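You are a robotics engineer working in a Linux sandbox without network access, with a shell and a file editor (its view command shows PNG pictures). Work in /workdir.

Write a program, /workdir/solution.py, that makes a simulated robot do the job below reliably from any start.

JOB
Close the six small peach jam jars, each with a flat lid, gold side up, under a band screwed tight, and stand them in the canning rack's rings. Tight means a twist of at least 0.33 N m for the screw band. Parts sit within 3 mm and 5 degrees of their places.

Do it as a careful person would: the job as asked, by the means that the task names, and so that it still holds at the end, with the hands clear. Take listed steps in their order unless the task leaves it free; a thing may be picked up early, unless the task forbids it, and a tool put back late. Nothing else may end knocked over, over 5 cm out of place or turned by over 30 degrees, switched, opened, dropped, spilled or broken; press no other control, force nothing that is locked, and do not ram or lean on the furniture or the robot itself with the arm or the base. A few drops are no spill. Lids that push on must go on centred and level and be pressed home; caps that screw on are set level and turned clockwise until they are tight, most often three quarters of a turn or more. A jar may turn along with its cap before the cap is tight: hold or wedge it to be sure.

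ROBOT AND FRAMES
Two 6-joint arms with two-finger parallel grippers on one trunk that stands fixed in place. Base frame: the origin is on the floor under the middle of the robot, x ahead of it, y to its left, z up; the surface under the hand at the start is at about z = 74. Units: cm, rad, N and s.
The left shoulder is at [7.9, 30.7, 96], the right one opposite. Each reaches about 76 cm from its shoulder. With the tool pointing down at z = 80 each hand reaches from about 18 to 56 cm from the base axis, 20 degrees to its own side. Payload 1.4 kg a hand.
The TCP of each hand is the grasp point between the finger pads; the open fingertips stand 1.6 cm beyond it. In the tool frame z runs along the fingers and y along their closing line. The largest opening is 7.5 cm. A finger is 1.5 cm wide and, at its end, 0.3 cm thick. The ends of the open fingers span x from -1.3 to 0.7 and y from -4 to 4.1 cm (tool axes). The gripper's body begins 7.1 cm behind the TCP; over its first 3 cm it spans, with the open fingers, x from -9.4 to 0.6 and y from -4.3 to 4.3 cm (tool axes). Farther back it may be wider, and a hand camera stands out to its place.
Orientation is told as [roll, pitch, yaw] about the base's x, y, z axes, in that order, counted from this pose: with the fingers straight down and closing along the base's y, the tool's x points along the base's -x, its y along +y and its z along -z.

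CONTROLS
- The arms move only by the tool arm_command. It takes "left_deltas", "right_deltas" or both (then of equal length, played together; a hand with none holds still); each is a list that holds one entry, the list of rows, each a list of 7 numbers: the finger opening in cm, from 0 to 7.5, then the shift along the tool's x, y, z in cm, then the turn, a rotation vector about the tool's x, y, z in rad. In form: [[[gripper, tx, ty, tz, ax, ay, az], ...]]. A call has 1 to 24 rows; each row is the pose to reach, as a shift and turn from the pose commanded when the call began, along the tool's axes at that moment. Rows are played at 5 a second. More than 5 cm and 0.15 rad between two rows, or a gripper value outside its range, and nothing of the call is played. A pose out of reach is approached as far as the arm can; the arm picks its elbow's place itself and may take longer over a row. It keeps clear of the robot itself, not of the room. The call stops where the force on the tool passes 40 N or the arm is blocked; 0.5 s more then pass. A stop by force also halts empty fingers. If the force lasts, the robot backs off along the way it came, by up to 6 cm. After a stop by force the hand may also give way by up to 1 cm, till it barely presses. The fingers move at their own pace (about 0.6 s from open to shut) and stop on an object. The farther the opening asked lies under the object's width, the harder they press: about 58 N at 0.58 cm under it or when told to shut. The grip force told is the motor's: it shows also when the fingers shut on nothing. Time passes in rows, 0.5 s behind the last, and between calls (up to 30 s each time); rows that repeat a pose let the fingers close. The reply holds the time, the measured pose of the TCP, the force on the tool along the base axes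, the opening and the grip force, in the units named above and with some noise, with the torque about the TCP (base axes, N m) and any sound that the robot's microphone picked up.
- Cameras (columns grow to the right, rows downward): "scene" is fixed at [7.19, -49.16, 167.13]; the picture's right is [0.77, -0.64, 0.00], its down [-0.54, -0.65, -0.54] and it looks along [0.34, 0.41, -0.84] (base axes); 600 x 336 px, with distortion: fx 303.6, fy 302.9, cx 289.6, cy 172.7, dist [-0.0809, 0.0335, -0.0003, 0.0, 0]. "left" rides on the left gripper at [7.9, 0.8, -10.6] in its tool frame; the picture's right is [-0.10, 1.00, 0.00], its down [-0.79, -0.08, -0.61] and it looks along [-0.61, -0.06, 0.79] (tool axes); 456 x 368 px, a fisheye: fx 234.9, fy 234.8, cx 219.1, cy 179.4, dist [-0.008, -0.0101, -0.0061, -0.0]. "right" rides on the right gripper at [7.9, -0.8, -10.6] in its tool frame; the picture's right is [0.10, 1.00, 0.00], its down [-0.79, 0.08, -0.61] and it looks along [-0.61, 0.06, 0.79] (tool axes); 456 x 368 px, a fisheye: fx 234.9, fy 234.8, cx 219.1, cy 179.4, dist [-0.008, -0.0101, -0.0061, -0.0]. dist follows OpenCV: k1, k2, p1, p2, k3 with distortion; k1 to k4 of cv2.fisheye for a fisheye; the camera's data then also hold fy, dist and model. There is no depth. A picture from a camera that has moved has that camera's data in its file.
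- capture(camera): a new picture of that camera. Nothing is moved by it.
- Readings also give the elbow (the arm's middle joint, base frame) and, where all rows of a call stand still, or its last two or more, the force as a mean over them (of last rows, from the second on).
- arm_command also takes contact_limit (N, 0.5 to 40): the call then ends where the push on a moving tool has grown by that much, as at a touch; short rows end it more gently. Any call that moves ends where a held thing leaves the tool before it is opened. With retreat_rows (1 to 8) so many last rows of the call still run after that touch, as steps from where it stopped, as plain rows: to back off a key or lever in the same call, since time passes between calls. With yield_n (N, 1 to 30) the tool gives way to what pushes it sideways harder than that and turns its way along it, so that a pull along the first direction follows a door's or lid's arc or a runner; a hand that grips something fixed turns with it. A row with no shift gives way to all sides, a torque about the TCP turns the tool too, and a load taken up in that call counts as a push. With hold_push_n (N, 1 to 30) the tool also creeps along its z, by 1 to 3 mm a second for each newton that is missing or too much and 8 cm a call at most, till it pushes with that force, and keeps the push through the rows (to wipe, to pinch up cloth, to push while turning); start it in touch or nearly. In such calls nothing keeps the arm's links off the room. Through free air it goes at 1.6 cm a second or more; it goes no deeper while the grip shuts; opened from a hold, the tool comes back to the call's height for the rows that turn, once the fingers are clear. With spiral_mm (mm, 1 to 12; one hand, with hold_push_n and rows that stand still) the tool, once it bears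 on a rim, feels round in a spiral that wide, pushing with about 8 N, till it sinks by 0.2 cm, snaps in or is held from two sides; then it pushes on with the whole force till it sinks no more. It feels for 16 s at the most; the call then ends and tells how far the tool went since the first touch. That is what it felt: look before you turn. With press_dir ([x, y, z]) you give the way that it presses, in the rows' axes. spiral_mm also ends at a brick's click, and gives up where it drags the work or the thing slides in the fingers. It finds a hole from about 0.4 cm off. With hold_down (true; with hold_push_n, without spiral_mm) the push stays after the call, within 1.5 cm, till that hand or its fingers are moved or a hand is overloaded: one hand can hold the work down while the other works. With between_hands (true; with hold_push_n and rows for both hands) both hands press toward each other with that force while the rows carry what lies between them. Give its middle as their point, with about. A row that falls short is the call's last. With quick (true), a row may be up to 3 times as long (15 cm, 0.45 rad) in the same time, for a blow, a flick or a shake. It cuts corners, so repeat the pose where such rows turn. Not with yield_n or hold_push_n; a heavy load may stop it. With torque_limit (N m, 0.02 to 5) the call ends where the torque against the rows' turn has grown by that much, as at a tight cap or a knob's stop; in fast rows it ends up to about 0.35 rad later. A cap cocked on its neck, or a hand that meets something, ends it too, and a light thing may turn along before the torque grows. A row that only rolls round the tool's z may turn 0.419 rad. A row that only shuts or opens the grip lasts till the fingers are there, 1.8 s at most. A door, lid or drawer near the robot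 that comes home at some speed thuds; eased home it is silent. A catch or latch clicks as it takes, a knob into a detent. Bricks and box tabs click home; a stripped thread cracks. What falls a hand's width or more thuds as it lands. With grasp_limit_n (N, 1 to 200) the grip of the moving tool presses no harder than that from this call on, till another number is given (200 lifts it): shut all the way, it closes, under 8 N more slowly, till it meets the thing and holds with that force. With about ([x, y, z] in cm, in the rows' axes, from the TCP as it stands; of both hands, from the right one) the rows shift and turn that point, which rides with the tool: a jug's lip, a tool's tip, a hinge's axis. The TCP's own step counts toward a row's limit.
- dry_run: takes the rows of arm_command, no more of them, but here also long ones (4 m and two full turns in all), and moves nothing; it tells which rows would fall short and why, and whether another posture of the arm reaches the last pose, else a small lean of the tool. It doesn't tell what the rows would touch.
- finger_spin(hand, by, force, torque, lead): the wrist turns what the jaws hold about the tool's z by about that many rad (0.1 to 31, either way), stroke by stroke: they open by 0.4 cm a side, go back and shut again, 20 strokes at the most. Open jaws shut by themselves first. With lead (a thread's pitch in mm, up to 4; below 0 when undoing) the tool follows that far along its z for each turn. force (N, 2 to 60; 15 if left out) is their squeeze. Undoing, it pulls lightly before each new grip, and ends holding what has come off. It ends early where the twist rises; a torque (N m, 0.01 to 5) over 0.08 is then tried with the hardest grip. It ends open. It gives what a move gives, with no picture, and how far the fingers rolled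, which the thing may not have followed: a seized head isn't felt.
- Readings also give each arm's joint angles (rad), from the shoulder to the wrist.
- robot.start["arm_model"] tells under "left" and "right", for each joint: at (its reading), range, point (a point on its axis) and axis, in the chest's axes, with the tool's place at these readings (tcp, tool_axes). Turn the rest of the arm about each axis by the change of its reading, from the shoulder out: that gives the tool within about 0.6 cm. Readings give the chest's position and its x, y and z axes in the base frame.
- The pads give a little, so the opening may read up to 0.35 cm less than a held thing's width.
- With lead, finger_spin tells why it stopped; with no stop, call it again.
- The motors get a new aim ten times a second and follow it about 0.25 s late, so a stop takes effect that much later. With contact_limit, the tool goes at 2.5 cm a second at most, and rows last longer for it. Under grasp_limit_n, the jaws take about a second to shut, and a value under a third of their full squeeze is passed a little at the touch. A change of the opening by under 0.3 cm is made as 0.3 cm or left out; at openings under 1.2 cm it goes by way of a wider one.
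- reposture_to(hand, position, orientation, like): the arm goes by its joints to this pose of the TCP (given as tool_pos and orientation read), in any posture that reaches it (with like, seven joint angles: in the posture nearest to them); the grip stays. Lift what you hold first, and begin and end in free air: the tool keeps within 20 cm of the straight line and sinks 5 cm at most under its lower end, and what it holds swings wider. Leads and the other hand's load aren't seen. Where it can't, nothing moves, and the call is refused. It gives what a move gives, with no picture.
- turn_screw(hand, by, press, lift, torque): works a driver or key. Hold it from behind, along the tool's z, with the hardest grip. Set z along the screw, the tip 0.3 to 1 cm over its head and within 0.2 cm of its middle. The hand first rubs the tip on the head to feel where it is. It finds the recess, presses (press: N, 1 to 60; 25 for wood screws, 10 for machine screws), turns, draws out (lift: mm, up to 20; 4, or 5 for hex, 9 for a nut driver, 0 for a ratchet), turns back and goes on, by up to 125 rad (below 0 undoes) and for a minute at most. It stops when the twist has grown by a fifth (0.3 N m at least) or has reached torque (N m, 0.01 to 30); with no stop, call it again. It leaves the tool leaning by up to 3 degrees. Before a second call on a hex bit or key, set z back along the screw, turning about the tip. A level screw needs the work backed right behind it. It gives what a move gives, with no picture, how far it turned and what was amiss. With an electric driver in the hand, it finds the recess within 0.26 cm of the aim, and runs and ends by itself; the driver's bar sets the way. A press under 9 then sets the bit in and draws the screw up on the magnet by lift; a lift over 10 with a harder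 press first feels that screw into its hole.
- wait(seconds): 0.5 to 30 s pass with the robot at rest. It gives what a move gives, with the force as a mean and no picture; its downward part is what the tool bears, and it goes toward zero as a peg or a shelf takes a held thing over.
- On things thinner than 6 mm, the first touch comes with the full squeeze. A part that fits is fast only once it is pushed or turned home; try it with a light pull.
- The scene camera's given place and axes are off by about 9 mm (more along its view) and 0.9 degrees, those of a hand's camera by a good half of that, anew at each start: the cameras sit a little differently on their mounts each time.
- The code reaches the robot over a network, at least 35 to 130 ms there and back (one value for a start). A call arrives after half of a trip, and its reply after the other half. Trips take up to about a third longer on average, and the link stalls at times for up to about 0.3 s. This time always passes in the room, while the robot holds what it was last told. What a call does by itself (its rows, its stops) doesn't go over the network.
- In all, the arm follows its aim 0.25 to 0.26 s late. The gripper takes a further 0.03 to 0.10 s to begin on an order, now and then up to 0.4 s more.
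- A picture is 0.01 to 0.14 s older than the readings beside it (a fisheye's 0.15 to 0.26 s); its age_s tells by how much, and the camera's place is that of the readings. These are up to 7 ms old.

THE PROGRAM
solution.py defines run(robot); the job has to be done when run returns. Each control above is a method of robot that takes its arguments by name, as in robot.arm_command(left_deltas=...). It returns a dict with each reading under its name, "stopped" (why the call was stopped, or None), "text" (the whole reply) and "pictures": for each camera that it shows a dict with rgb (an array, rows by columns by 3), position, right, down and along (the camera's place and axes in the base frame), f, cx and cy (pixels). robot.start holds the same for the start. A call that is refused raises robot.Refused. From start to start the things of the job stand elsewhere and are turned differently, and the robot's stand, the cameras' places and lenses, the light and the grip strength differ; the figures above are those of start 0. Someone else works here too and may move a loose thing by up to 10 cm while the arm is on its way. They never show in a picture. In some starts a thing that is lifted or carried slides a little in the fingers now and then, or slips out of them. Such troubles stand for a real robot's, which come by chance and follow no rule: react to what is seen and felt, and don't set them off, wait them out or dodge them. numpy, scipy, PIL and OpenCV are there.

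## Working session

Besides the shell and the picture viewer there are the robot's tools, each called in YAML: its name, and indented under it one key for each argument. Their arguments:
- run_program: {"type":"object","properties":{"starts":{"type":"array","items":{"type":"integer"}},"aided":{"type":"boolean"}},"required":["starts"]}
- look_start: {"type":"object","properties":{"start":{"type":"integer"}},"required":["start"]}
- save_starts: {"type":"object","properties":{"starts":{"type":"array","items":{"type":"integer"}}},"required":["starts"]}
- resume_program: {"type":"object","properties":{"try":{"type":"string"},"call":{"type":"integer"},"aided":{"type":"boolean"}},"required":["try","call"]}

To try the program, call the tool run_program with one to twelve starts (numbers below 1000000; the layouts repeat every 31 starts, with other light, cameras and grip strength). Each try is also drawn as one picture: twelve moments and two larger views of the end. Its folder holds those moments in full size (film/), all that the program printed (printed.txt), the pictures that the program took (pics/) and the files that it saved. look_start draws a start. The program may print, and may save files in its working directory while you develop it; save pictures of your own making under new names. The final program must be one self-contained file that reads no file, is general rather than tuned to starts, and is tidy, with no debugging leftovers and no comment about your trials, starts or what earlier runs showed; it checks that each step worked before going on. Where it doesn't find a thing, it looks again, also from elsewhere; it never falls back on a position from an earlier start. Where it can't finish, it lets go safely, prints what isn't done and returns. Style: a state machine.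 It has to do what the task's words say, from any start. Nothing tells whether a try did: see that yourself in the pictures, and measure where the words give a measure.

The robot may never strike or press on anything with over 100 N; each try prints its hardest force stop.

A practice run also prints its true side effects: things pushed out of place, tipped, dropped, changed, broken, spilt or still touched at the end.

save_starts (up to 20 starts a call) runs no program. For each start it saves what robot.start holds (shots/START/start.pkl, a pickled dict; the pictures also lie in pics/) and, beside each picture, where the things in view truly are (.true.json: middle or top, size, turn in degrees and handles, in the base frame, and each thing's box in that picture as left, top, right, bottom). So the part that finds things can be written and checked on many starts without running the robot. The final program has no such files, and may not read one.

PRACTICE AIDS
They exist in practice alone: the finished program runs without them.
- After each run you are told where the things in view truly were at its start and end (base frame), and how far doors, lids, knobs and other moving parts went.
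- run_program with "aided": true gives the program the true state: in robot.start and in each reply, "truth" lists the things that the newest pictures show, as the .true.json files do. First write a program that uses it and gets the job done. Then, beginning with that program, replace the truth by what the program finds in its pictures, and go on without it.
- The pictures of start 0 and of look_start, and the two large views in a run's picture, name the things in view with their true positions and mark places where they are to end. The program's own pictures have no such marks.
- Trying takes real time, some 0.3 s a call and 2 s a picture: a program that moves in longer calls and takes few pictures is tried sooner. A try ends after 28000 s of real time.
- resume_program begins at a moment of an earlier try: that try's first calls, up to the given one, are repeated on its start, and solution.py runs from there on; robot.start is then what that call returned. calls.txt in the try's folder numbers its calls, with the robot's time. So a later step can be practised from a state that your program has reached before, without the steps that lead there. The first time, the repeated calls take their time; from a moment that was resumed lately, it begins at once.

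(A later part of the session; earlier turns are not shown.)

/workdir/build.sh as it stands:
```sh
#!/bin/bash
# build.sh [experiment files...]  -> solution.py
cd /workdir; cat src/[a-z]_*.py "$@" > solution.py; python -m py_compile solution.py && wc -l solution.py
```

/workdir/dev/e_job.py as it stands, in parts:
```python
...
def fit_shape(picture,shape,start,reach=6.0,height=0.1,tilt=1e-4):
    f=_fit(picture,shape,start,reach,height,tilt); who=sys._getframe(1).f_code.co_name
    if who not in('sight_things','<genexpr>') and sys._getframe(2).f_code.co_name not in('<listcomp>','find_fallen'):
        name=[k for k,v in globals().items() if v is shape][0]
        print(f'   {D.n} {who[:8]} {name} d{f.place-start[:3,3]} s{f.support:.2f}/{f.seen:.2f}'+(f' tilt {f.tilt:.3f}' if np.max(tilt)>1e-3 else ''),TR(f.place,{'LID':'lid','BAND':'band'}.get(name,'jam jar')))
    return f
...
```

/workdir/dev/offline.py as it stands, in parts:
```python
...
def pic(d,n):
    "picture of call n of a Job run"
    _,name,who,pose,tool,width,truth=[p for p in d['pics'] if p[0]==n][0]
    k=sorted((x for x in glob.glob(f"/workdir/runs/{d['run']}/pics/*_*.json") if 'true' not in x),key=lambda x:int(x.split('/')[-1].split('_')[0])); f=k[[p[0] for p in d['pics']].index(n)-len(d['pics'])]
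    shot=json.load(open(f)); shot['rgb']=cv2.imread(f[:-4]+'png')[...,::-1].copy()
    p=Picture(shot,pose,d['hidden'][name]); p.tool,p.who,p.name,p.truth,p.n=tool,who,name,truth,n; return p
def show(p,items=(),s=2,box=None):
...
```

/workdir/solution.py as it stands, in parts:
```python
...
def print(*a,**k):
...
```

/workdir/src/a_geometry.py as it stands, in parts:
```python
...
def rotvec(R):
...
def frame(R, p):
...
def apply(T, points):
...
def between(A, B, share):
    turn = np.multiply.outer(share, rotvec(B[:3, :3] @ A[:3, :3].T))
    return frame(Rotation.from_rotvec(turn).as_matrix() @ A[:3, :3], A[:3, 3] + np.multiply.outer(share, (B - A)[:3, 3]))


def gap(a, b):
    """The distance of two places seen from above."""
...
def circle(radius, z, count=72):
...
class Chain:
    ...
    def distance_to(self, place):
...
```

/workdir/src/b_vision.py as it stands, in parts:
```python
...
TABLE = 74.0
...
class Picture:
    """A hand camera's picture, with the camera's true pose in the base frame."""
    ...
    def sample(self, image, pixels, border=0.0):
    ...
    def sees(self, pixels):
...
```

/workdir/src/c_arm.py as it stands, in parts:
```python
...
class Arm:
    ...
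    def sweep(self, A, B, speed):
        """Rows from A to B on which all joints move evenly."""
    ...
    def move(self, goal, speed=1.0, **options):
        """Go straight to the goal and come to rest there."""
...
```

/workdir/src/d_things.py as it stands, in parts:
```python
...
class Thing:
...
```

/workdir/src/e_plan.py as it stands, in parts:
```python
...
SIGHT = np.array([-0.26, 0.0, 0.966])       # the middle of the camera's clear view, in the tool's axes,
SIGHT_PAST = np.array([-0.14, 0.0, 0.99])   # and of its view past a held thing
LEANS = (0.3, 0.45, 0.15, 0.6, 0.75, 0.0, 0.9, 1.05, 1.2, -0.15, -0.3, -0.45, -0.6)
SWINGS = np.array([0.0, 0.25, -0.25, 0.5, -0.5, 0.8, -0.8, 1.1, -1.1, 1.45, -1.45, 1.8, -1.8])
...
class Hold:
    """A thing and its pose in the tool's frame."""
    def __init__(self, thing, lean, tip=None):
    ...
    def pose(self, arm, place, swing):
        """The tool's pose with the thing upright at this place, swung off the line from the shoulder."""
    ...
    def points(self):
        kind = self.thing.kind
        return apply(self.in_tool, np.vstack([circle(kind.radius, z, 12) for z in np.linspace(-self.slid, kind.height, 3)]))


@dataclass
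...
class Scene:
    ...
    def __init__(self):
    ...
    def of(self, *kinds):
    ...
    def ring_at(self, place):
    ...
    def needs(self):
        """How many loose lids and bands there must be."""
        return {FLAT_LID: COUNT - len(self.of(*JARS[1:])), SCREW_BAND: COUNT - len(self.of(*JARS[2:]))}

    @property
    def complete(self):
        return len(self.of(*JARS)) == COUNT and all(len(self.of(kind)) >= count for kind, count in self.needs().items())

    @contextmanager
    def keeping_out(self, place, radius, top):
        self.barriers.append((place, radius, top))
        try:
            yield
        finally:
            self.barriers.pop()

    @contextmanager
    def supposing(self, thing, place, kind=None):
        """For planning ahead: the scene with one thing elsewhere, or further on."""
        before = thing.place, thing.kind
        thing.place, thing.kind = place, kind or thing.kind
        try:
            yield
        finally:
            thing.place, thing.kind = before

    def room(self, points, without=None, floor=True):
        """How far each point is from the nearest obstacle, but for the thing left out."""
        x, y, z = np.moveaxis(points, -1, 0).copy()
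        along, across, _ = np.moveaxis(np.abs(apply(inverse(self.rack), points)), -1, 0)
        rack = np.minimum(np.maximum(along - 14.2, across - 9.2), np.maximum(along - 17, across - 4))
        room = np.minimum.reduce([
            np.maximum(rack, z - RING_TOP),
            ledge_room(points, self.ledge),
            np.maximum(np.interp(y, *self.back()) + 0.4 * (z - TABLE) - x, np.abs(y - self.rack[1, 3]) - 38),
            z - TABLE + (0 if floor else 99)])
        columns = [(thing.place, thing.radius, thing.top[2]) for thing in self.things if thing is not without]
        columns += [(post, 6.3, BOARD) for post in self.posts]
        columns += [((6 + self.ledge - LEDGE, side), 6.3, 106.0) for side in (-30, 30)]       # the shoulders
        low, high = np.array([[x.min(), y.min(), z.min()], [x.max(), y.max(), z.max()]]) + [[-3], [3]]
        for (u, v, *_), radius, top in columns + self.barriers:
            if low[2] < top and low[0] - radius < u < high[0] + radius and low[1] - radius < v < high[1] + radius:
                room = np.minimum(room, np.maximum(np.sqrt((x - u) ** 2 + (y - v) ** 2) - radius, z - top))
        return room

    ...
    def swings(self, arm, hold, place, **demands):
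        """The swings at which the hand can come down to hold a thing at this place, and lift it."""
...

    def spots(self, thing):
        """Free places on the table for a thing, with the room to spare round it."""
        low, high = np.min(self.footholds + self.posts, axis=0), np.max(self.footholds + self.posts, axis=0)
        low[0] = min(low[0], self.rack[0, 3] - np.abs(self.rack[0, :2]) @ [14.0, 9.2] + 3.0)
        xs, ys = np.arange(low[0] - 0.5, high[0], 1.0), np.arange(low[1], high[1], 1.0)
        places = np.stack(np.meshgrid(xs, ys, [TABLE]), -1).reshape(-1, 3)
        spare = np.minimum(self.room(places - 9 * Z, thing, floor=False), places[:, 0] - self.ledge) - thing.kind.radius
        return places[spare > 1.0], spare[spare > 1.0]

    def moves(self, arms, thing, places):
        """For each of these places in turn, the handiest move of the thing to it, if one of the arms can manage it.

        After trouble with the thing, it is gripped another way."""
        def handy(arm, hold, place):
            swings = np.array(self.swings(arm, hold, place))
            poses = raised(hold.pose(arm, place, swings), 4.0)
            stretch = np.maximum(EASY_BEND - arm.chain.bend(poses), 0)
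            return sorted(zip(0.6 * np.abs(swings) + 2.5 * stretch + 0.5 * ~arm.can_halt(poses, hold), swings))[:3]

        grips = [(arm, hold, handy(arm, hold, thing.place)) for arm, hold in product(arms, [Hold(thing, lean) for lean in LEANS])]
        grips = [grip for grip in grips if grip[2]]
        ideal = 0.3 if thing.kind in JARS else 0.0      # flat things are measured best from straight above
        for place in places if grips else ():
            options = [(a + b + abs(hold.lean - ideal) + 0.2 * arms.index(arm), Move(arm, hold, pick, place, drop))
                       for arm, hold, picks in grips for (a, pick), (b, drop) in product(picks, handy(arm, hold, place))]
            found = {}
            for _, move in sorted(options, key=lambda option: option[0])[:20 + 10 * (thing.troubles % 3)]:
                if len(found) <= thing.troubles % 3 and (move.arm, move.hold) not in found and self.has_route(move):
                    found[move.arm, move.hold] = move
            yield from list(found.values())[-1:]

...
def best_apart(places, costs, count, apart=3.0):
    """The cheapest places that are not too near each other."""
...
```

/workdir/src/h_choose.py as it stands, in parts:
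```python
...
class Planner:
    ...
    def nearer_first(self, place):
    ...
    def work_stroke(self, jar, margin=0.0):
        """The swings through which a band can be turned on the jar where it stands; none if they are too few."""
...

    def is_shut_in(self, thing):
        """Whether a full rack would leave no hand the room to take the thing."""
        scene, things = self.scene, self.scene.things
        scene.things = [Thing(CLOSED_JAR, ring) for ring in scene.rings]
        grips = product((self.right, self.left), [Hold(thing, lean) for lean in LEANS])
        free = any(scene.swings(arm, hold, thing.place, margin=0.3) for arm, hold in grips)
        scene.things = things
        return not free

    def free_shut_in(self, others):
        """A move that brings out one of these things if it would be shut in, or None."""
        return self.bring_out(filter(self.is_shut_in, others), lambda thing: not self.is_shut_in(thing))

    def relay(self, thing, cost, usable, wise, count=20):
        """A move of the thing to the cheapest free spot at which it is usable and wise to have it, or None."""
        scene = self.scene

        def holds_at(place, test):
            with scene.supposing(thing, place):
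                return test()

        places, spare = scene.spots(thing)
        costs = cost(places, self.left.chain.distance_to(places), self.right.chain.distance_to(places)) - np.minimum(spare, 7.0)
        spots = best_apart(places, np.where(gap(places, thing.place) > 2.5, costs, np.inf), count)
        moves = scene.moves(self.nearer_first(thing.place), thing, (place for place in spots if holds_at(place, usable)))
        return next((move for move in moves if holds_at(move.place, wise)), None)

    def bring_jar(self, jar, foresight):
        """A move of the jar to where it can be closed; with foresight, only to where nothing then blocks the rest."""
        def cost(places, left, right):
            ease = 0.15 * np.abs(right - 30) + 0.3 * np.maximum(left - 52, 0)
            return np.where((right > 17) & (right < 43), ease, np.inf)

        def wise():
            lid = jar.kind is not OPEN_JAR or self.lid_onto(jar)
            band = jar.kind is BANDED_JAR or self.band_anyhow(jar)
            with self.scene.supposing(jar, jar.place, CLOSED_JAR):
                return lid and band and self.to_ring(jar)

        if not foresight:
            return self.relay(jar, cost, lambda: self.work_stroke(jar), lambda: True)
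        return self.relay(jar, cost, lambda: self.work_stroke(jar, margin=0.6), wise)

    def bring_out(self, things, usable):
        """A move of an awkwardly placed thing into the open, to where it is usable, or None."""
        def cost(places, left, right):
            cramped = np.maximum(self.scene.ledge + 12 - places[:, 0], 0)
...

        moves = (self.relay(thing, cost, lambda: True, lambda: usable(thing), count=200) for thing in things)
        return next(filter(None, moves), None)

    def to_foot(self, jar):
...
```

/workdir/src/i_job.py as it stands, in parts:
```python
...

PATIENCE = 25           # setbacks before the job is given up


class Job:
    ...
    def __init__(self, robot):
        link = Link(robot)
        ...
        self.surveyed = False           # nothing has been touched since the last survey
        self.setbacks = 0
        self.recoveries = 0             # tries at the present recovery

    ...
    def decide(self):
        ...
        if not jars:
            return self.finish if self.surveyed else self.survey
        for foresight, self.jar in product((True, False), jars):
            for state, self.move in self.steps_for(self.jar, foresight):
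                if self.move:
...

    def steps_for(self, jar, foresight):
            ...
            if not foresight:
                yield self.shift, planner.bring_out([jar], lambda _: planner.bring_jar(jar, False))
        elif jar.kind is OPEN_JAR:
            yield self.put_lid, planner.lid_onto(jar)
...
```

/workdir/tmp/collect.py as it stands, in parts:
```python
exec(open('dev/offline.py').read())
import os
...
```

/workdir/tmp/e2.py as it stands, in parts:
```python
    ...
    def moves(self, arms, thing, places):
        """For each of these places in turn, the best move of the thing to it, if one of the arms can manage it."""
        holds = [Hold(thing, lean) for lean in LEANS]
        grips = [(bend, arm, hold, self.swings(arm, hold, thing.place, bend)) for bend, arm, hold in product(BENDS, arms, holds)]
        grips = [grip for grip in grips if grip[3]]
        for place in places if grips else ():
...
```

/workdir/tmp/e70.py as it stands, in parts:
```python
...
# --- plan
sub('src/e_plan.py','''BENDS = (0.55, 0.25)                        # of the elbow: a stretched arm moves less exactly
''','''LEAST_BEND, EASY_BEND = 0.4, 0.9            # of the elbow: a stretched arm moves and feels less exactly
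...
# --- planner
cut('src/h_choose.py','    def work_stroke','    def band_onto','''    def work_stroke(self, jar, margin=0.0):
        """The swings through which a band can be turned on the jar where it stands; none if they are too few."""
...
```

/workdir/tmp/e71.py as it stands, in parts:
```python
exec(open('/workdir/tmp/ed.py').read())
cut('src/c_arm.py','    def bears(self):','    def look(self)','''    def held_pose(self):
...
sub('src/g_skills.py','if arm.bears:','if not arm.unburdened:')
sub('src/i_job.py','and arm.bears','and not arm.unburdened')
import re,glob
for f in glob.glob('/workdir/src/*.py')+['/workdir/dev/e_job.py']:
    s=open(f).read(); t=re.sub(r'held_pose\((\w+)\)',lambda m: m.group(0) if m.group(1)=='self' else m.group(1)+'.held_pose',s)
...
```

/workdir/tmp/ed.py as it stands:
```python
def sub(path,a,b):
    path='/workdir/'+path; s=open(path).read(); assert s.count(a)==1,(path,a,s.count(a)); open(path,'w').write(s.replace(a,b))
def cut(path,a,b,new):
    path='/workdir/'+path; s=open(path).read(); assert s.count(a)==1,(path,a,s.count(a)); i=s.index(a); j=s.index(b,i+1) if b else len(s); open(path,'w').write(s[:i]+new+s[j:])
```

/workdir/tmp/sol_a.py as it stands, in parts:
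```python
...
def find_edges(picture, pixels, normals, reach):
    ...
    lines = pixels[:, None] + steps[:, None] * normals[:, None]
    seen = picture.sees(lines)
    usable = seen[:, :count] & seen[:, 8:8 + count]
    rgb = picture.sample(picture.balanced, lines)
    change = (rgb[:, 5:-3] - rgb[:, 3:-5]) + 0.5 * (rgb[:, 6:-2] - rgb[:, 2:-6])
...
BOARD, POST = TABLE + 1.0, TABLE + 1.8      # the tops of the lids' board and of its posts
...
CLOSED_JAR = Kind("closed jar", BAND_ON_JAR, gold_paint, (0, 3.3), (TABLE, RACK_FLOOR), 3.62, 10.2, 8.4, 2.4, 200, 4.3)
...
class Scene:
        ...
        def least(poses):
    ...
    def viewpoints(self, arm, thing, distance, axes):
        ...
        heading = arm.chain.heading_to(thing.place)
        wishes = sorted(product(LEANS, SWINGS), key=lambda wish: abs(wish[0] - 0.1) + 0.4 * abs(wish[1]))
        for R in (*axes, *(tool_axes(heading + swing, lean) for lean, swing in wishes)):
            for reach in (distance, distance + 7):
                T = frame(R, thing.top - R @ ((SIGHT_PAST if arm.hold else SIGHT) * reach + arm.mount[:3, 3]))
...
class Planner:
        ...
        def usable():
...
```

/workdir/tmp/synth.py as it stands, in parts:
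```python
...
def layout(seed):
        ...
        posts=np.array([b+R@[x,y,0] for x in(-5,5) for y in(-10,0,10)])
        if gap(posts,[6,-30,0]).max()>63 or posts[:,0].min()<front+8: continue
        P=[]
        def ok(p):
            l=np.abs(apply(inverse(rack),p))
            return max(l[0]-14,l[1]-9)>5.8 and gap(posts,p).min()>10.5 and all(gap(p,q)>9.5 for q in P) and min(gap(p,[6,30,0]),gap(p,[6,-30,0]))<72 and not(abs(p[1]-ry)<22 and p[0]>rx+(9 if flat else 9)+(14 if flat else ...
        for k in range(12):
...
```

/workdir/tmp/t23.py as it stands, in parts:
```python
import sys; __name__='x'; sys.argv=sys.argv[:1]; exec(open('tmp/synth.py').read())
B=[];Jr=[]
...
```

View /workdir/tmp/a.png

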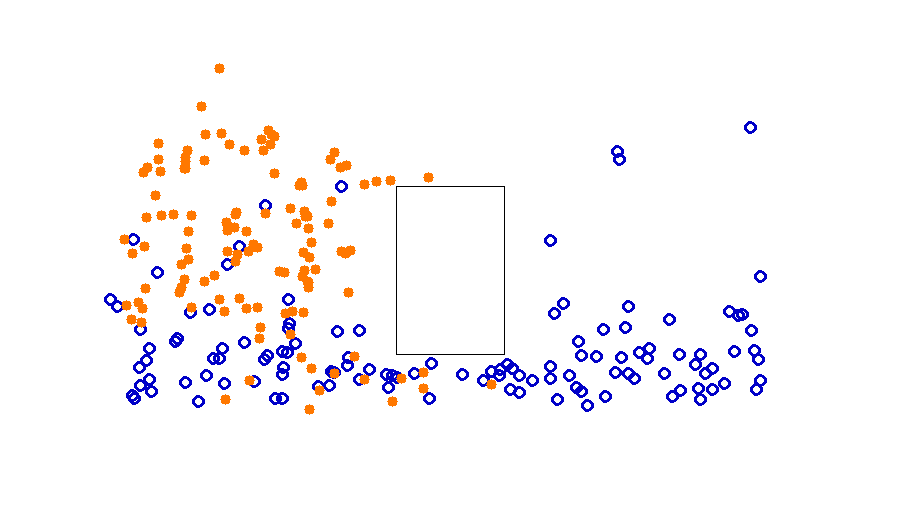

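```bash
cd /workdir && python3 - <<'EOF'
exec(open('tmp/ed.py').read())
cut('src/h_choose.py','    def is_shut_in(self','    def free_shut_in(self','''    def is_shut_in(self, thing):
        """Whether a full rack would leave no hand the room to take the thing."""
        scene, grips = self.scene, product((self.right, self.left), [Hold(thing, lean) for lean in LEANS])
        with scene.with_only([Thing(CLOSED_JAR, ring) for ring in scene.rings]):
            return not any(scene.swings(arm, hold, thing.place, margin=0.3) for arm, hold in grips)

''')
cut('src/h_choose.py','    def relay(self','        def wise():','''    def best_spots(self, thing, cost, count):
        """The cheapest free spots for a thing; the cost may depend on their distances from the two shoulders."""
        places, spare = self.scene.spots(thing)
        costs = cost(places, self.left.chain.distance_to(places), self.right.chain.distance_to(places))
        return best_apart(places, np.where(gap(places, thing.place) > 2.5, costs - np.minimum(spare, 7.0), np.inf), count)

    def relay(self, thing, spots, usable, wise):
        """A move of the thing to the first of these spots at which it is usable and wise to have it, or None."""
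        def holds_at(place, test):
            with self.scene.supposing(thing, place):
                return test()

        places = (place for place in spots if holds_at(place, usable))
        moves = self.scene.moves(self.nearer_first(thing.place), thing, places)
        return next((move for move in moves if holds_at(move.place, wise)), None)

    def work_spots(self, jar):
        def cost(places, left, right):
            ease = 0.15 * np.abs(right - 30) + 0.3 * np.maximum(left - 52, 0)
            return np.where((right > 17) & (right < 43), ease, np.inf)

        return self.best_spots(jar, cost, 30)

    def bring_jar(self, jar, foresight):
        """A move of the jar to where it can be closed; with foresight, only to where nothing then blocks the rest."""
''')
sub('src/h_choose.py','self.relay(jar, cost, lambda: self.work_stroke(jar), lambda: True)','self.relay(jar, self.work_spots(jar), lambda: self.work_stroke(jar), lambda: True)')
sub('src/h_choose.py','self.relay(jar, cost, lambda: self.work_stroke(jar, margin=0.6), wise)','self.relay(jar, self.work_spots(jar), lambda: self.work_stroke(jar, margin=0.6), wise)')
sub('src/h_choose.py','''        moves = (self.relay(thing, cost, lambda: True, lambda: usable(thing), count=200) for thing in things)
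        return next(filter(None, moves), None)
''','''        moves = (self.relay(thing, self.best_spots(thing, cost, 200), lambda: True, lambda: usable(thing)) for thing in things)
        return next(filter(None, moves), None)

    def make_room(self, jar):
        """A move that helps to clear the best spot for closing the jar, or None."""
        scene = self.scene
        loose = [thing for thing in scene.things
                 if thing is not jar and thing.place[2] < BOARD and scene.ring_at(thing.place) is None]
        with scene.with_only([thing for thing in scene.things if thing not in loose]):
            spots = [spot for spot in self.work_spots(jar) if self.work_stroke(Thing(jar.kind, spot))]
        near = [thing for thing in loose if spots and gap(thing.place, spots[0]) < 13.0]
        near.sort(key=lambda thing: gap(thing.place, spots[0]))
        return self.bring_out(near, lambda thing: gap(thing.place, spots[0]) > 14.0)
''')
sub('src/i_job.py','''                yield self.shift, planner.bring_out([jar], lambda _: planner.bring_jar(jar, False))
''','''                yield self.shift, planner.make_room(jar)
                yield self.shift, planner.bring_out([jar], lambda _: planner.bring_jar(jar, False))
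''')
sub('src/e_plan.py','''    def room(self, points''','''    @contextmanager
    def with_only(self, things):
        before, self.things = self.things, things
        try:
            yield
        finally:
            self.things = before

    def room(self, points''')
cut('src/e_plan.py','    def spots(self','    def moves(self','''    def spots(self, thing):
        """Free places on the table for a thing, with the room to spare round it; there is little near the table's ends."""
        low, high = np.min(self.footholds + self.posts, axis=0), np.max(self.footholds + self.posts, axis=0)
        x, y = self.rack[:2, 3]
        xs = np.arange(min(low[0], x - np.abs(self.rack[0, :2]) @ [14.0, 9.2] + 3.0) - 0.5, max(high[0], x + 18.0))
        ys = np.arange(min(low[1], y - TABLE_REACH), max(high[1], y + TABLE_REACH))
        places = np.stack(np.meshgrid(xs, ys, [TABLE]), -1).reshape(-1, 3)
        spare = np.minimum(self.room(places - 9 * Z, thing, floor=False), places[:, 0] - self.ledge) - thing.kind.radius
        spare = np.where(np.all((places <= high) & (places[:, 1:2] >= low[1]), axis=1), spare, np.minimum(spare, 1.5))
        return places[spare > 1.0], spare[spare > 1.0]

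''')
sub('src/e_plan.py','''RINGS = ''','''TABLE_REACH = 51.0                          # things stand safely this far to either side of the rack
RINGS = ''')
sub('src/i_job.py','''PATIENCE = 25           # setbacks before the job is given up
''','''PATIENCE = 25           # setbacks before the job is given up
MOST_STEPS = 160
''')
sub('src/i_job.py','''        self.setbacks = 0
''','''        self.steps = self.setbacks = 0
''')
sub('src/i_job.py','''        for foresight, self.jar in product((True, False), jars):
''','''        self.steps += 1
        for foresight, self.jar in product((True, False), jars if self.steps < MOST_STEPS else []):
''')
sub('tmp/synth.py',"posts[:,0].min()<front+8: continue","posts[:,0].min()<front+11 or (not flat and rx<37): continue")
sub('tmp/synth.py',"gap(p,[6,-30,0]))<72 and","gap(p,[6,-30,0]))<(72 if len(P)<6 else 64) and")
EOF
cat > tmp/syn.sh <<'EOF'
#!/bin/bash
# syn.sh from mid to
cd /workdir; export OMP_NUM_THREADS=1 OPENBLAS_NUM_THREADS=1
timeout ${4:-560} python3 tmp/synth.py $1 $2 > tmp/o1.txt 2>&1 & timeout ${4:-560} python3 tmp/synth.py $2 $3 > tmp/o2.txt 2>&1; wait
echo "$(cat tmp/o1.txt tmp/o2.txt | grep -c OK) OK of $(cat tmp/o1.txt tmp/o2.txt | grep -c calls)"; cat tmp/o1.txt tmp/o2.txt | grep -v "OK $" | cut -c1-260
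EOF
chmod +x tmp/syn.sh; tmp/syn.sh 0 60 120
```

```text
113 OK of 113
35 calls 991 14s OK {'put_band: the jar with a lid is not where it was': 1}
96 calls 961 10s OK {'put_band: the jar with a lid is not where it was': 1}
```

```bash
cd /workdir && sed -n 1,60p src/a_geometry.py; awk 'length>120{print FILENAME":"FNR": "length}' src/*.py | wc -l;  awk 'length>125{print FILENAME":"FNR": "length}' src/*.py; ./build.sh; python3 -m pyflakes solution.py 2>&1 | head; python3 - <<'EOF'
import ast,re
src=open('/workdir/solution.py').read(); t=ast.parse(src)
names=[]
for n in ast.walk(t):
    if isinstance(n,(ast.FunctionDef,ast.ClassDef)): names.append(n.name)
    if isinstance(n,(ast.Import,ast.ImportFrom)): names+=[a.asname or a.name for a in n.names]
for n in t.body:
    if isinstance(n,ast.Assign):
        names+=[x.id for tt in n.targets for x in ast.walk(tt) if isinstance(x,ast.Name)]
print([n for n in names if len(re.findall(r'\b'+n+r'\b',src))<2])
EOF
```

```text
import time
from contextlib import contextmanager, suppress
from dataclasses import dataclass
from itertools import product

import cv2
import numpy as np
from scipy.ndimage import gaussian_filter, gaussian_filter1d, grey_erosion
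from scipy.optimize import least_squares
from scipy.spatial import cKDTree
from scipy.spatial.transform import Rotation

# ---------------------------------------------------------------- geometry (cm, rad; poses come singly or stacked)

X, Y, Z = np.eye(3)
CROSS = np.array([np.cross(np.eye(3), axis) for axis in (X, Y, Z)])
TOOL_DOWN = np.diag([-1.0, 1.0, -1.0])


def rot(vector):
    return cv2.Rodrigues(np.asarray(vector, float))[0]


def rotvec(R):
    return Rotation.from_matrix(R).as_rotvec()


def about(axis, angle):
    """The rotation about the x, y or z axis."""
    K, angle = CROSS["xyz".index(axis)], np.asarray(angle, float)[..., None, None]
    return np.eye(3) + np.sin(angle) * K + (1 - np.cos(angle)) * (K @ K)


def frame(R, p):
    T = np.zeros(max(R.shape[:-2], np.shape(p)[:-1], key=len) + (4, 4))
    T[..., :3, :3], T[..., :3, 3], T[..., 3, 3] = R, p, 1.0
    return T


def inverse(T):
    return np.linalg.inv(T)


def apply(T, points):
    points = np.asarray(points, float)
    shift = T[..., None, :3, 3] if points.ndim > 1 else T[..., :3, 3]
    return points @ T[..., :3, :3].swapaxes(-1, -2) + shift


def shifted(T, shift):
    return frame(T[..., :3, :3], T[..., :3, 3] + shift)


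def raised(T, height):
    return shifted(T, np.multiply.outer(height, Z))


def upright(place):
    return frame(np.eye(3), place)

18
src/b_vision.py:164: 132
src/b_vision.py:216: 131
src/e_plan.py:355: 130
src/g_skills.py:267: 127
src/h_choose.py:101: 127
src/h_choose.py:134: 128
2317 solution.py
python3.13: No module named pyflakes
[]
```

```bash
cd /workdir && cat src/b_vision.py
```

```text
# ---------------------------------------------------------------- the things' shapes

TABLE = 74.0
RACK_FLOOR, PLATE = TABLE + 0.55, TABLE + 0.72      # where the jars stand, and where the rack's holes appear
HOLE_PITCH, HOLE_COUNT = 2.0, np.array([14, 9])


class Shape:
    """A round thing as circles (radius, height over its foot): those of its outline and of its bore."""

    def __init__(self, outline, bore=(), on_jar=False):
        self.outline = [circle(*c) for c in outline]
        self.bore = [circle(*c) for c in bore]
        self.on_jar = on_jar            # the outline's lower side merges with the jam, whose flanks count instead
        radius, bottom = outline[0]
        top = max(z for r, z in outline if r == radius)
        self.wall = (FLANK_RADIUS, FLANK_LEVELS) if on_jar else (radius, np.arange(bottom + 0.15, top, 0.15))


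JAR_HEIGHT, JAM_LEVEL, BAND_HEIGHT = 9.8, 9.1, 1.55
LID_SEAT = 9.65         # heights over a jar's foot: of its lid's foot,
THREAD_START = 9.3      # of a band's foot where its thread begins to take,
THREAD_END = 8.6        # and where it is home
THREAD_PITCH = 0.62
FLANK_RADIUS, FLANK_LEVELS = 2.92, np.arange(2.5, 7.3, 0.4)
JAR = Shape([(2.87, JAM_LEVEL)], on_jar=True)     # the glass hardly shows; the jam's top does
LID_ON_JAR = Shape([(3.35, 9.97), (3.34, 10.14)], on_jar=True)
LID = Shape([(3.35, 0.35), (3.34, 0.52)])
BAND_OUTLINE = np.array([(3.62, 0.1), (3.62, 1.3), (3.48, BAND_HEIGHT)])
BAND = Shape(BAND_OUTLINE, [(2.85, BAND_HEIGHT), (3.55, 0.0)])
BAND_ON_JAR, LOOSE_ON_JAR = (Shape(BAND_OUTLINE + [0, level]) for level in (8.67, 9.15))
OPEN_ON_SIDE = Shape([(FLANK_RADIUS, 0.6), (FLANK_RADIUS, 8.0), (2.7, JAM_LEVEL)])
CLOSED_ON_SIDE = Shape([(FLANK_RADIUS, 0.6), (FLANK_RADIUS, 7.6), *(BAND_OUTLINE + [0, 8.67])])


# ---------------------------------------------------------------- pictures

class Picture:
    """A hand camera's picture, with the camera's true pose in the base frame."""

    def __init__(self, shot, pose=None, hidden=None):
        self.rgb = shot["rgb"]
        self.focal = np.array([shot["f"], shot["fy"]])
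        self.centre = np.array([shot["cx"], shot["cy"]])
        self.dist = np.array(shot["dist"])
        U, _, V = np.linalg.svd(np.array([shot["right"], shot["down"], shot["along"]], float).T)
        self.read_pose = frame(U @ V, shot["position"])
        self.pose = self.read_pose if pose is None else pose
        rows, columns = np.indices(self.rgb.shape[:2])
        self.clear = np.hypot(columns - self.centre[0], rows - self.centre[1]) < 232
        if hidden is not None:
            self.clear &= ~hidden
        self.balance()

    def balance(self):
        """Colours relative to the table's, with their brightness, strength and redness."""
        image = cv2.GaussianBlur(self.rgb.astype(np.float32), (0, 0), 0.5) + 4
        pixels = image[self.clear][::7]
        pixels = pixels[pixels.sum(1) > np.percentile(pixels.sum(1), 45)]
        tint = pixels[:, 2] / pixels[:, 0]
        white = np.median(pixels[tint >= np.percentile(tint, 45)], axis=0)
        self.balanced = (image / white).astype(np.float32)
        red, green, blue = np.moveaxis(self.balanced, 2, 0)
        self.bright = (red + green + blue) / 3
        self.colour = (red - blue) / (red + blue + 0.05)
        self.redness = (red - green) / (np.maximum(red - blue, 0) + 0.08)

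    def bend(self, angle):
        return np.polyval([*self.dist[::-1], 1.0], angle * angle)

    def image_of(self, local):
        radius = np.hypot(local[..., 0], local[..., 1]) + 1e-9
        angle = np.minimum(np.arctan2(radius, local[..., 2]), 1.4)
        return local[..., :2] * (angle * self.bend(angle) / radius)[..., None] * self.focal + self.centre

    def project(self, points):
        return self.image_of(apply(inverse(self.pose), points))

    def on_plane(self, pixels, z):
        """Where the pixels' rays meet the level z; NaN for rays that look too flat."""
        flat = (np.asarray(pixels, float) - self.centre) / self.focal
        radius = np.linalg.norm(flat, axis=-1, keepdims=True) + 1e-9
        angle = radius
        for _ in range(8):
            angle = radius / self.bend(angle)
        rays = np.concatenate([flat / radius * np.sin(angle), np.cos(angle)], axis=-1) @ self.pose[:3, :3].T
        drop = np.where(rays[..., 2:] < -0.25, rays[..., 2:], np.nan)
        return self.pose[:3, 3] + rays * (z - self.pose[2, 3]) / drop

    def sample(self, image, pixels, border=0.0):
        grid = np.asarray(pixels, np.float32)
        grid = grid.reshape(len(grid), -1, 2)
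        values = cv2.remap(image.astype(np.float32), grid, None, cv2.INTER_LINEAR, borderValue=border)
        return values.reshape(np.shape(pixels)[:-1] + image.shape[2:])

    def sees(self, pixels):
        return self.sample(self.clear, pixels) > 0.99


def contour(picture, shape, pose):
    """The points of a thing that make its contour, with the directions that lead off it in the picture."""
    points, normals = [], []
    for circles, side in ((shape.outline, 1), (shape.bore, -1)):
        if not circles:
            continue
        drawn = [picture.project(apply(pose, c)) for c in circles]
        hull = cv2.convexHull(np.vstack(drawn).astype(np.float32))
        for own, pixels in zip(circles, drawn):
            along = np.roll(pixels, -1, axis=0) - np.roll(pixels, 1, axis=0)
            normal = along[:, ::-1] * [1, -1] / (np.linalg.norm(along, axis=1)[:, None] + 1e-9)
            normal *= side * np.sign(np.sum(normal * (pixels - pixels.mean(0))))
            if side > 0:
                keep = [cv2.pointPolygonTest(hull, tuple(p), True) < 0.05 for p in pixels.tolist()]
            else:
                others = [d.astype(np.float32) for d in drawn if d is not pixels]
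                keep = [all(cv2.pointPolygonTest(d, tuple(p), False) > 0 for d in others) for p in pixels.tolist()]
            if shape.on_jar:
                up = picture.project(apply(pose, own + [0, 0, 0.1])) - pixels
                keep = keep & (np.sum(normal * up, axis=1) > -0.1 * np.linalg.norm(up, axis=1))
            points.append(own[keep])
            normals.append(normal[keep])
    (x, y, z), (radius, levels) = apply(inverse(pose), picture.pose[:3, 3]), shape.wall
    if len(levels) and np.hypot(x, y) > max(z - JAR_HEIGHT if shape.on_jar else 0.5 * (z - levels[-1]), 2 * radius):
        for side in (-1, 1):
            angle = np.arctan2(y, x) + side * np.arccos(radius / np.hypot(x, y))
            out = np.array([np.cos(angle), np.sin(angle), 0.0])
            flank = radius * out + np.outer(levels, [0, 0, 1])
            normal = picture.project(apply(pose, flank + 0.1 * out)) - picture.project(apply(pose, flank))
            points.append(flank)
            normals.append(normal / np.linalg.norm(normal, axis=1)[:, None])
    return np.vstack(points), np.vstack(normals)


def find_edges(picture, pixels, normals, reach):
    """Along each normal, in half pixels: how much each place looks like the thing's edge, its exact offset,
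    and whether the contour is in view there.

    The edge is the last step before an even background, which a highlight on the rim does not mislead."""
    steps = np.arange(-reach - 4, reach + 5.51, 0.5)
    lines = pixels[:, None] + steps[:, None] * normals[:, None]
    seen, colour, rgb = picture.sees(lines), picture.sample(picture.colour, lines), picture.sample(picture.balanced, lines)
    change = np.linalg.norm(rgb[:, 3:-1] - rgb[:, 1:-3] + 0.5 * (rgb[:, 4:] - rgb[:, :-4]), axis=-1)
    here = np.arange(8, len(steps) - 11)
    before, step, after = (change[:, here - 2 + k] for k in (-1, 0, 1))
    beyond = np.max([change[:, here - 2 + k] for k in (4, 5, 6, 7)], axis=0)
    inside, outside = np.maximum(colour[:, here - 3], colour[:, here - 8]), colour[:, here + 4]
    marks = ramp(step / (beyond + 0.06), 0.55, 1.3) * (0.3 + 0.7 * ramp(inside - outside, 0.0, 0.15)) * (inside > 0.08)
    marks *= (step > 0.07) & (step >= before) & (step >= after) & seen[:, here - 4] & seen[:, here + 4]
    fine = np.clip(0.5 * (after - before) / np.maximum(2 * step - before - after, 1e-6), -1, 1)
    return marks, steps[here] + 0.5 * fine, seen[:, here[len(here) // 2]]


def best_shift(marks, J, reach, height):
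    """The shift that lays the most of the contour on edges; J tells how it moves each point along its normal."""
    sizes, axes = np.linalg.eigh(2 * J[:, :2].T @ J[:, :2] / len(J))
    grid = np.mgrid[-reach:reach + 0.1:0.5, -reach:reach + 0.1:0.5].reshape(2, -1).T
    flat = np.c_[grid / np.sqrt(sizes) @ axes.T, np.zeros(len(grid))]
    nearer = np.r_[-np.linalg.lstsq(J[:, :2], J[:, 2], rcond=None)[0], 1.0]
    marks = cv2.GaussianBlur(np.pad(marks, ((0, 0), (4, 4))), (9, 1), 1.3)
    options = []
    for rise in np.linspace(-2, 2, 9) if height > 0.1 else [0.0]:
        shifts = flat + rise * height * nearer
        index = np.clip(np.round(2 * (shifts @ J.T + reach)).astype(int) + 4, 0, marks.shape[1] - 1)
        scores = marks[np.arange(len(J)), index].sum(axis=1) * (1 - 0.1 * np.sum(grid ** 2, axis=1) / reach ** 2 - 0.02 * rise ** 2)
        options.append((scores.max(), *shifts[np.argmax(scores)]))
    return max(options)[1:]


class Fit:
    """A thing's pose from its contour, with the shares of the contour that are in view and that agree."""

    def __init__(self, pose, seen, support):
        self.pose, self.seen, self.support = pose, seen, support
        self.place = pose[:3, 3]
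        self.tilt = float(np.arccos(np.clip(pose[2, 2], -1, 1)))


def fit_shape(picture, shape, start, reach=6.0, height=0.1, tilt=1e-4):
    """Fit a shape's contour to the picture; height and tilt tell how far these may be from the start's."""
    state = np.zeros(5)

    def placed(x):
        return frame(start[:3, :3] @ rot([x[3], x[4], 0]), start[:3, 3] + x[:3])

    for span, freedom in ((reach, None), (3.0, 0.3), (2.0, 1.0), (2.0, 1.0)):
        points, normals = contour(picture, shape, placed(state))
        pixels = picture.project(apply(placed(state), points))
        marks, offsets, seen = find_edges(picture, pixels, normals, span)
        distinct = marks.any(axis=1)
        if distinct.sum() < 10:
            return Fit(placed(state), seen.mean(), 0.0)
        J = np.stack([np.sum((picture.project(apply(placed(state + d), points)) - pixels) * normals, axis=1) / 1e-3
                      for d in 1e-3 * np.eye(5)], axis=1)
        if freedom is None:
            state[:3] = best_shift(marks, J[:, :3], span, height)
            continue
        offsets = offsets[np.arange(len(J)), np.argmax(marks * np.exp(-0.5 * (offsets / span) ** 2), axis=1)]
        prior = 1 / np.r_[5.0, 5.0, height, np.full(2, freedom) * tilt]
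        step = np.zeros(5)
        for width in (span / 2, 0.7, 0.5, 0.5):
            weight = distinct / (1 + ((offsets - J @ step) / width) ** 2) ** 2
            normal = J.T @ (J * weight[:, None]) + np.diag(prior ** 2)
            step = np.linalg.solve(normal, J.T @ (weight * offsets) - prior ** 2 * state)
        state += step
    tolerance = max(0.8, 0.07 * np.linalg.norm(J[:, :2], axis=1).max())
    agree = distinct & (np.abs(offsets - J @ step) < tolerance)
    return Fit(placed(state), seen.mean(), agree.sum() / max(seen.sum(), 1))


def dark_spots(picture):
    """Small dark spots on a light ground: their pixels, and their places if they are the rack's holes."""
    grey = cv2.GaussianBlur(picture.bright, (0, 0), 0.35)
    ground = cv2.morphologyEx(grey, cv2.MORPH_CLOSE, cv2.getStructuringElement(cv2.MORPH_ELLIPSE, (15, 15)))
    depth = (ground - grey) / (ground + 0.03)
    spots = []
    count, labels, boxes, _ = cv2.connectedComponentsWithStats(((depth > 0.27) & (ground > 0.35) & picture.clear).astype(np.uint8))
    for i in range(1, count):
        x, y, w, h, area = boxes[i]
        if 3 <= area <= 170 and area >= 0.5 * w * h and max(w, h) <= min(17, 3 * min(w, h)) and min(x, y) >= 2:
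            window = np.s_[y - 2:y + h + 2, x - 2:x + w + 2]
            own = cv2.dilate((labels[window] == i).astype(np.uint8), np.ones((3, 3), np.uint8))
            m = cv2.moments(np.clip(depth[window] - 0.14, 0, 0.3) * own)
            spots.append((x - 2 + m["m10"] / m["m00"], y - 2 + m["m01"] / m["m00"]))
    pixels = np.array(spots).reshape(-1, 2)
    places = picture.on_plane(pixels, PLATE)
    return pixels[np.isfinite(places[:, 0])], places[np.isfinite(places[:, 0])]


def find_holes(picture):
    """The rack's holes in view: their pixels, their whole-numbered places in the grid, and the grid's turn."""
    pixels, places = dark_spots(picture)
    places = places[:, :2]
    if len(places) < 20:
        return None
    distances, nearest = cKDTree(places).query(places, 5)
    arms = places[nearest[:, 1:]] - places[:, None]
    phase = np.exp(4j * np.arctan2(arms[..., 1], arms[..., 0])).mean(axis=1)
    squareness = np.abs(phase) - np.abs(distances[:, 1:] / HOLE_PITCH - 1).max(axis=1)
    best = None
    for seed in np.argsort(-squareness)[:6]:
        if squareness[seed] < 0.55:
            break
        turn = np.angle(phase[seed]) / 4
        grid = (places - places[seed]) @ rot([0, 0, turn])[:2, :2] / distances[seed, 1:].mean()
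        taken = np.zeros(len(places), bool)
        for radius in (1.5, 2.3, 3.2, 4.5, 6.5, 9, 17, 17):
            whole = np.round(grid)
            taken = (np.abs(grid - whole).max(axis=1) < (0.25 if radius < 3 else 0.14)) & (np.hypot(*whole.T) < radius)
            if taken.sum() < 4:
                break
            H = cv2.findHomography(places[taken], whole[taken])[0] if taken.sum() >= 12 else None
            if H is None:
                flat = np.c_[places, np.ones(len(places))]
                grid = flat @ np.linalg.lstsq(flat[taken], whole[taken], rcond=None)[0]
            else:
                grid = cv2.perspectiveTransform(places[None], H)[0]
        neighbours = cKDTree(whole[taken]).query_ball_point(whole, 1.5, return_length=True)
        taken &= neighbours >= 3
        if taken.sum() >= 20 and (best is None or taken.sum() > len(best[0])):
            best = pixels[taken], whole[taken].astype(int), turn
    return best


def find_fingertips(grey, guesses):
    """The pixels of the dark fingertips near the guessed ones."""
    tips = []
    for u, v in np.round(guesses).astype(int):
        window = cv2.resize(grey[v - 32:v + 40, u - 36:u + 36], None, fx=4, fy=4, interpolation=cv2.INTER_CUBIC)
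        level = (np.percentile(window[-60:], 8) + np.percentile(window, 70)) / 2
        _, labels, boxes, _ = cv2.connectedComponentsWithStats((window < level).astype(np.uint8))
        rows, columns = np.nonzero(labels == 1 + np.argmax(boxes[1:, 4]))
        end = rows < rows.min() + 16
        tips.append([u - 36.375 + columns[end].mean() / 4, v - 32.375 + rows[end].mean() / 4])
    return np.array(tips)
```

```bash
cd /workdir && awk 'length>120{print FILENAME":"FNR": "$0}' src/*.py; grep -n "\.tilt\|JAM_LEVEL\|\bX\b\|\bY\b" src/*.py | cut -c1-120
```

```text
src/a_geometry.py:74:     return frame(Rotation.from_rotvec(turn).as_matrix() @ A[:3, :3], A[:3, 3] + np.multiply.outer(share, (B - A)[:3, 3]))
src/b_vision.py:141:     seen, colour, rgb = picture.sees(lines), picture.sample(picture.colour, lines), picture.sample(picture.balanced, lines)
src/b_vision.py:164:         scores = marks[np.arange(len(J)), index].sum(axis=1) * (1 - 0.1 * np.sum(grid ** 2, axis=1) / reach ** 2 - 0.02 * rise ** 2)
src/b_vision.py:216:     count, labels, boxes, _ = cv2.connectedComponentsWithStats(((depth > 0.27) & (ground > 0.35) & picture.clear).astype(np.uint8))
src/c_arm.py:166:         """Go straight down in short steps, each of which mends the drift of the last; tells whether the way was free."""
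src/e_plan.py:66:         return apply(self.in_tool, np.vstack([circle(kind.radius, z, 12) for z in np.linspace(-self.slid, kind.height, 3)]))
src/e_plan.py:246:         return [room + 0.15 >= np.minimum(wish, spare) for wish in ((least + 0.15 * travelled).min(axis=-1), least.min())]
src/e_plan.py:325:         lean, swing = np.array(sorted(product(LEANS, SWINGS), key=lambda wish: abs(wish[0] - 0.1) + 0.4 * abs(wish[1]))).T
src/e_plan.py:327:         sights = np.outer(np.resize([distance, distance + 7], len(R)), SIGHT_PAST if arm.hold else SIGHT) + arm.mount[:3, 3]
src/e_plan.py:335:         """Free places on the table for a thing, with the room to spare round it; there is little near the table's ends."""
src/e_plan.py:355:         grips = [(arm, hold, handy(arm, hold, thing.place)) for arm, hold in product(arms, [Hold(thing, lean) for lean in LEANS])]
src/e_plan.py:360:                        for arm, hold, picks in grips for (a, pick), (b, drop) in product(picks, handy(arm, hold, place))]
src/f_survey.py:112:     """Pictures of the arm's side of the table, and of where missing jars were; each sweep takes them from other sides."""
src/g_skills.py:267:     places = np.array(list(product(np.arange(22.0, 49.0, 2.0), np.arange(-46.0, -6.0, 2.0), TABLE + np.array([12, 14, 16.5]))))
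src/h_choose.py:13:         return sorted(self.scene.of(kind), key=lambda thing: (thing.troubles, self.right.chain.distance_to(thing.place)))
src/h_choose.py:64:         return best_apart(places, np.where(gap(places, thing.place) > 2.5, costs - np.minimum(spare, 7.0), np.inf), count)
src/h_choose.py:101:         moves = (self.relay(thing, self.best_spots(thing, cost, 200), lambda: True, lambda: usable(thing)) for thing in things)
src/h_choose.py:134:         free = [ring for ring in scene.rings if all(gap(ring, other.place) > 6.0 for other in scene.things if other is not jar)]
src/a_geometry.py:15:X, Y, Z = np.eye(3)
src/a_geometry.py:16:CROSS = np.array([np.cross(np.eye(3), axis) for axis in (X, Y, Z)])
src/b_vision.py:20:JAR_HEIGHT, JAM_LEVEL, BAND_HEIGHT = 9.8, 9.1, 1.55
src/b_vision.py:26:JAR = Shape([(2.87, JAM_LEVEL)], on_jar=True)     # the glass hardly shows; the jam's top does
src/b_vision.py:32:OPEN_ON_SIDE = Shape([(FLANK_RADIUS, 0.6), (FLANK_RADIUS, 8.0), (2.7, JAM_LEVEL)])
src/b_vision.py:175:        self.tilt = float(np.arccos(np.clip(pose[2, 2], -1, 1)))
```

```bash
cd /workdir && python3 - <<'EOF'
exec(open('tmp/ed.py').read())
sub('src/a_geometry.py','import time\n','''"""Close six jam jars with lids and screw bands, and stand them in the canning rack.

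Each arm first calibrates itself on the rack's grid of holes. The hand cameras then find the things. One jar after
the other is brought near the right arm, gets its lid and its band, is screwed tight in the air between both hands,
and is stood in a ring. Every step is checked; after a setback the hands put down what they hold and look anew.
The state machine is the class Job at the end of this file.
"""
import time
''')
sub('src/a_geometry.py','''X, Y, Z = np.eye(3)
CROSS = np.array([np.cross(np.eye(3), axis) for axis in (X, Y, Z)])''','''Z = np.array([0.0, 0.0, 1.0])
CROSS = np.array([np.cross(np.eye(3), axis) for axis in np.eye(3)])''')
sub('src/a_geometry.py','''    turn = np.multiply.outer(share, rotvec(B[:3, :3] @ A[:3, :3].T))
    return frame(Rotation.from_rotvec(turn).as_matrix() @ A[:3, :3], A[:3, 3]''','''    turn = Rotation.from_rotvec(np.multiply.outer(share, rotvec(B[:3, :3] @ A[:3, :3].T)))
    return frame(turn.as_matrix() @ A[:3, :3], A[:3, 3]''')
sub('src/b_vision.py','''    seen, colour, rgb = picture.sees(lines), picture.sample(picture.colour, lines), picture.sample(picture.balanced, lines)
''','''    seen = picture.sees(lines)
    colour, rgb = picture.sample(picture.colour, lines), picture.sample(picture.balanced, lines)
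''')
sub('src/b_vision.py','''        scores = marks[np.arange(len(J)), index].sum(axis=1) * (1 - 0.1 * np.sum(grid ** 2, axis=1) / reach ** 2 - 0.02 * rise ** 2)
''','''        nearness = 1 - 0.1 * np.sum(grid ** 2, axis=1) / reach ** 2 - 0.02 * rise ** 2
        scores = marks[np.arange(len(J)), index].sum(axis=1) * nearness
''')
sub('src/b_vision.py','''    spots = []
    count, labels, boxes, _ = cv2.connectedComponentsWithStats(((depth > 0.27) & (ground > 0.35) & picture.clear).astype(np.uint8))
''','''    dark, spots = (depth > 0.27) & (ground > 0.35) & picture.clear, []
    count, labels, boxes, _ = cv2.connectedComponentsWithStats(dark.astype(np.uint8))
''')
sub('src/b_vision.py','''        self.tilt = float(np.arccos(np.clip(pose[2, 2], -1, 1)))
''','')
sub('src/b_vision.py','def __init__(self, shot, pose=None, hidden=None):','def __init__(self, shot, hidden=None):')
sub('src/b_vision.py','''        self.read_pose = frame(U @ V, shot["position"])
        self.pose = self.read_pose if pose is None else pose
''','''        self.pose = self.read_pose = frame(U @ V, shot["position"])
''')
sub('src/c_arm.py','"""Go straight down in short steps, each of which mends the drift of the last; tells whether the way was free."""','"""Go straight down in short steps, each mending the last one\'s drift; tells whether the way was free."""')
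sub('src/e_plan.py','''        kind = self.thing.kind
        return apply(self.in_tool, np.vstack([circle(kind.radius, z, 12) for z in np.linspace(-self.slid, kind.height, 3)]))
''','''        kind = self.thing.kind
        levels = np.linspace(-self.slid, kind.height, 3)
        return apply(self.in_tool, np.vstack([circle(kind.radius, z, 12) for z in levels]))
''')
sub('src/e_plan.py','''        return [room + 0.15 >= np.minimum(wish, spare) for wish in ((least + 0.15 * travelled).min(axis=-1), least.min())]
''','''        wishes = (least + 0.15 * travelled).min(axis=-1), least.min()
        return [room + 0.15 >= np.minimum(wish, spare) for wish in wishes]
''')
sub('src/e_plan.py','''        lean, swing = np.array(sorted(product(LEANS, SWINGS), key=lambda wish: abs(wish[0] - 0.1) + 0.4 * abs(wish[1]))).T
''','''        wishes = sorted(product(LEANS, SWINGS), key=lambda wish: abs(wish[0] - 0.1) + 0.4 * abs(wish[1]))
        lean, swing = np.transpose(wishes)
''')
sub('src/e_plan.py','''        sights = np.outer(np.resize([distance, distance + 7], len(R)), SIGHT_PAST if arm.hold else SIGHT) + arm.mount[:3, 3]
        poses = frame(R, thing.top - np.einsum("nij,nj->ni", R, sights))''','''        sights = np.outer(np.resize([distance, distance + 7], len(R)), SIGHT_PAST if arm.hold else SIGHT)
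        poses = frame(R, thing.top - np.einsum("nij,nj->ni", R, sights + arm.mount[:3, 3]))''')
sub('src/e_plan.py','"""Free places on the table for a thing, with the room to spare round it; there is little near the table\'s ends."""','"""Free places on the table for a thing, with the room to spare round it, which is little at the table\'s ends."""')
sub('src/e_plan.py','''        grips = [(arm, hold, handy(arm, hold, thing.place)) for arm, hold in product(arms, [Hold(thing, lean) for lean in LEANS])]
''','''        holds = [Hold(thing, lean) for lean in LEANS]
        grips = [(arm, hold, handy(arm, hold, thing.place)) for arm, hold in product(arms, holds)]
''')
sub('src/e_plan.py','''                       for arm, hold, picks in grips for (a, pick), (b, drop) in product(picks, handy(arm, hold, place))]''','''                       for arm, hold, picks in grips
                       for (a, pick), (b, drop) in product(picks, handy(arm, hold, place))]''')
sub('src/f_survey.py','"""Pictures of the arm\'s side of the table, and of where missing jars were; each sweep takes them from other sides."""','"""Pictures of the arm\'s side of the table and of where missing jars were, from other sides in each sweep."""')
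sub('src/g_skills.py','''    places = np.array(list(product(np.arange(22.0, 49.0, 2.0), np.arange(-46.0, -6.0, 2.0), TABLE + np.array([12, 14, 16.5]))))
''','''    places = np.array(list(product(range(22, 49, 2), range(-46, -6, 2), TABLE + np.array([12, 14, 16.5]))))
''')
sub('src/h_choose.py','''        return sorted(self.scene.of(kind), key=lambda thing: (thing.troubles, self.right.chain.distance_to(thing.place)))
''','''        chain = self.right.chain
        return sorted(self.scene.of(kind), key=lambda thing: (thing.troubles, chain.distance_to(thing.place)))
''')
sub('src/h_choose.py','''        return best_apart(places, np.where(gap(places, thing.place) > 2.5, costs - np.minimum(spare, 7.0), np.inf), count)
''','''        costs = np.where(gap(places, thing.place) > 2.5, costs - np.minimum(spare, 7.0), np.inf)
        return best_apart(places, costs, count)
''')
sub('src/h_choose.py','''        moves = (self.relay(thing, self.best_spots(thing, cost, 200), lambda: True, lambda: usable(thing)) for thing in things)
''','''        moves = (self.relay(thing, self.best_spots(thing, cost, 200), lambda: True, lambda: usable(thing))
                 for thing in things)
''')
sub('src/h_choose.py','''        free = [ring for ring in scene.rings if all(gap(ring, other.place) > 6.0 for other in scene.things if other is not jar)]
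''','''        others = [thing for thing in scene.things if thing is not jar]
        free = [ring for ring in scene.rings if all(gap(ring, other.place) > 6.0 for other in others)]
''')
sub('dev/e_job.py',"f' tilt {f.tilt:.3f}'","f' tilt {np.arccos(min(f.pose[2,2],1)):.3f}'")
sub('dev/offline.py',"p=Picture(shot,pose,d['hidden'][name]); ","p=Picture(shot,d['hidden'][name]); p.pose=pose; ")
EOF
awk 'length>120{print FILENAME":"FNR": "$0}' src/*.py; ./build.sh; python3 tmp/fake.py 13 14 6; grep -n "Picture(" src/*.py
```

```text
src/e_plan.py:338:         """Free places on the table for a thing, with the room to spare round it, which is little at the table's ends."""
2333 solution.py
Not done: 1 of the jars are not closed tight, 1 do not stand in the rack.
13 calls 1005 28s
All six jars are closed tight and stand in the rack.
14 calls 1058 19s
All six jars are closed tight and stand in the rack.
6 calls 961 7s
src/c_arm.py:37:        self.mount = self.read_mount = inverse(self.read_pose) @ Picture(start["pictures"][name]).read_pose
src/c_arm.py:89:        picture = Picture(self.link.call("capture", camera=self.name)["pictures"][self.name], hidden=self.hidden)
```

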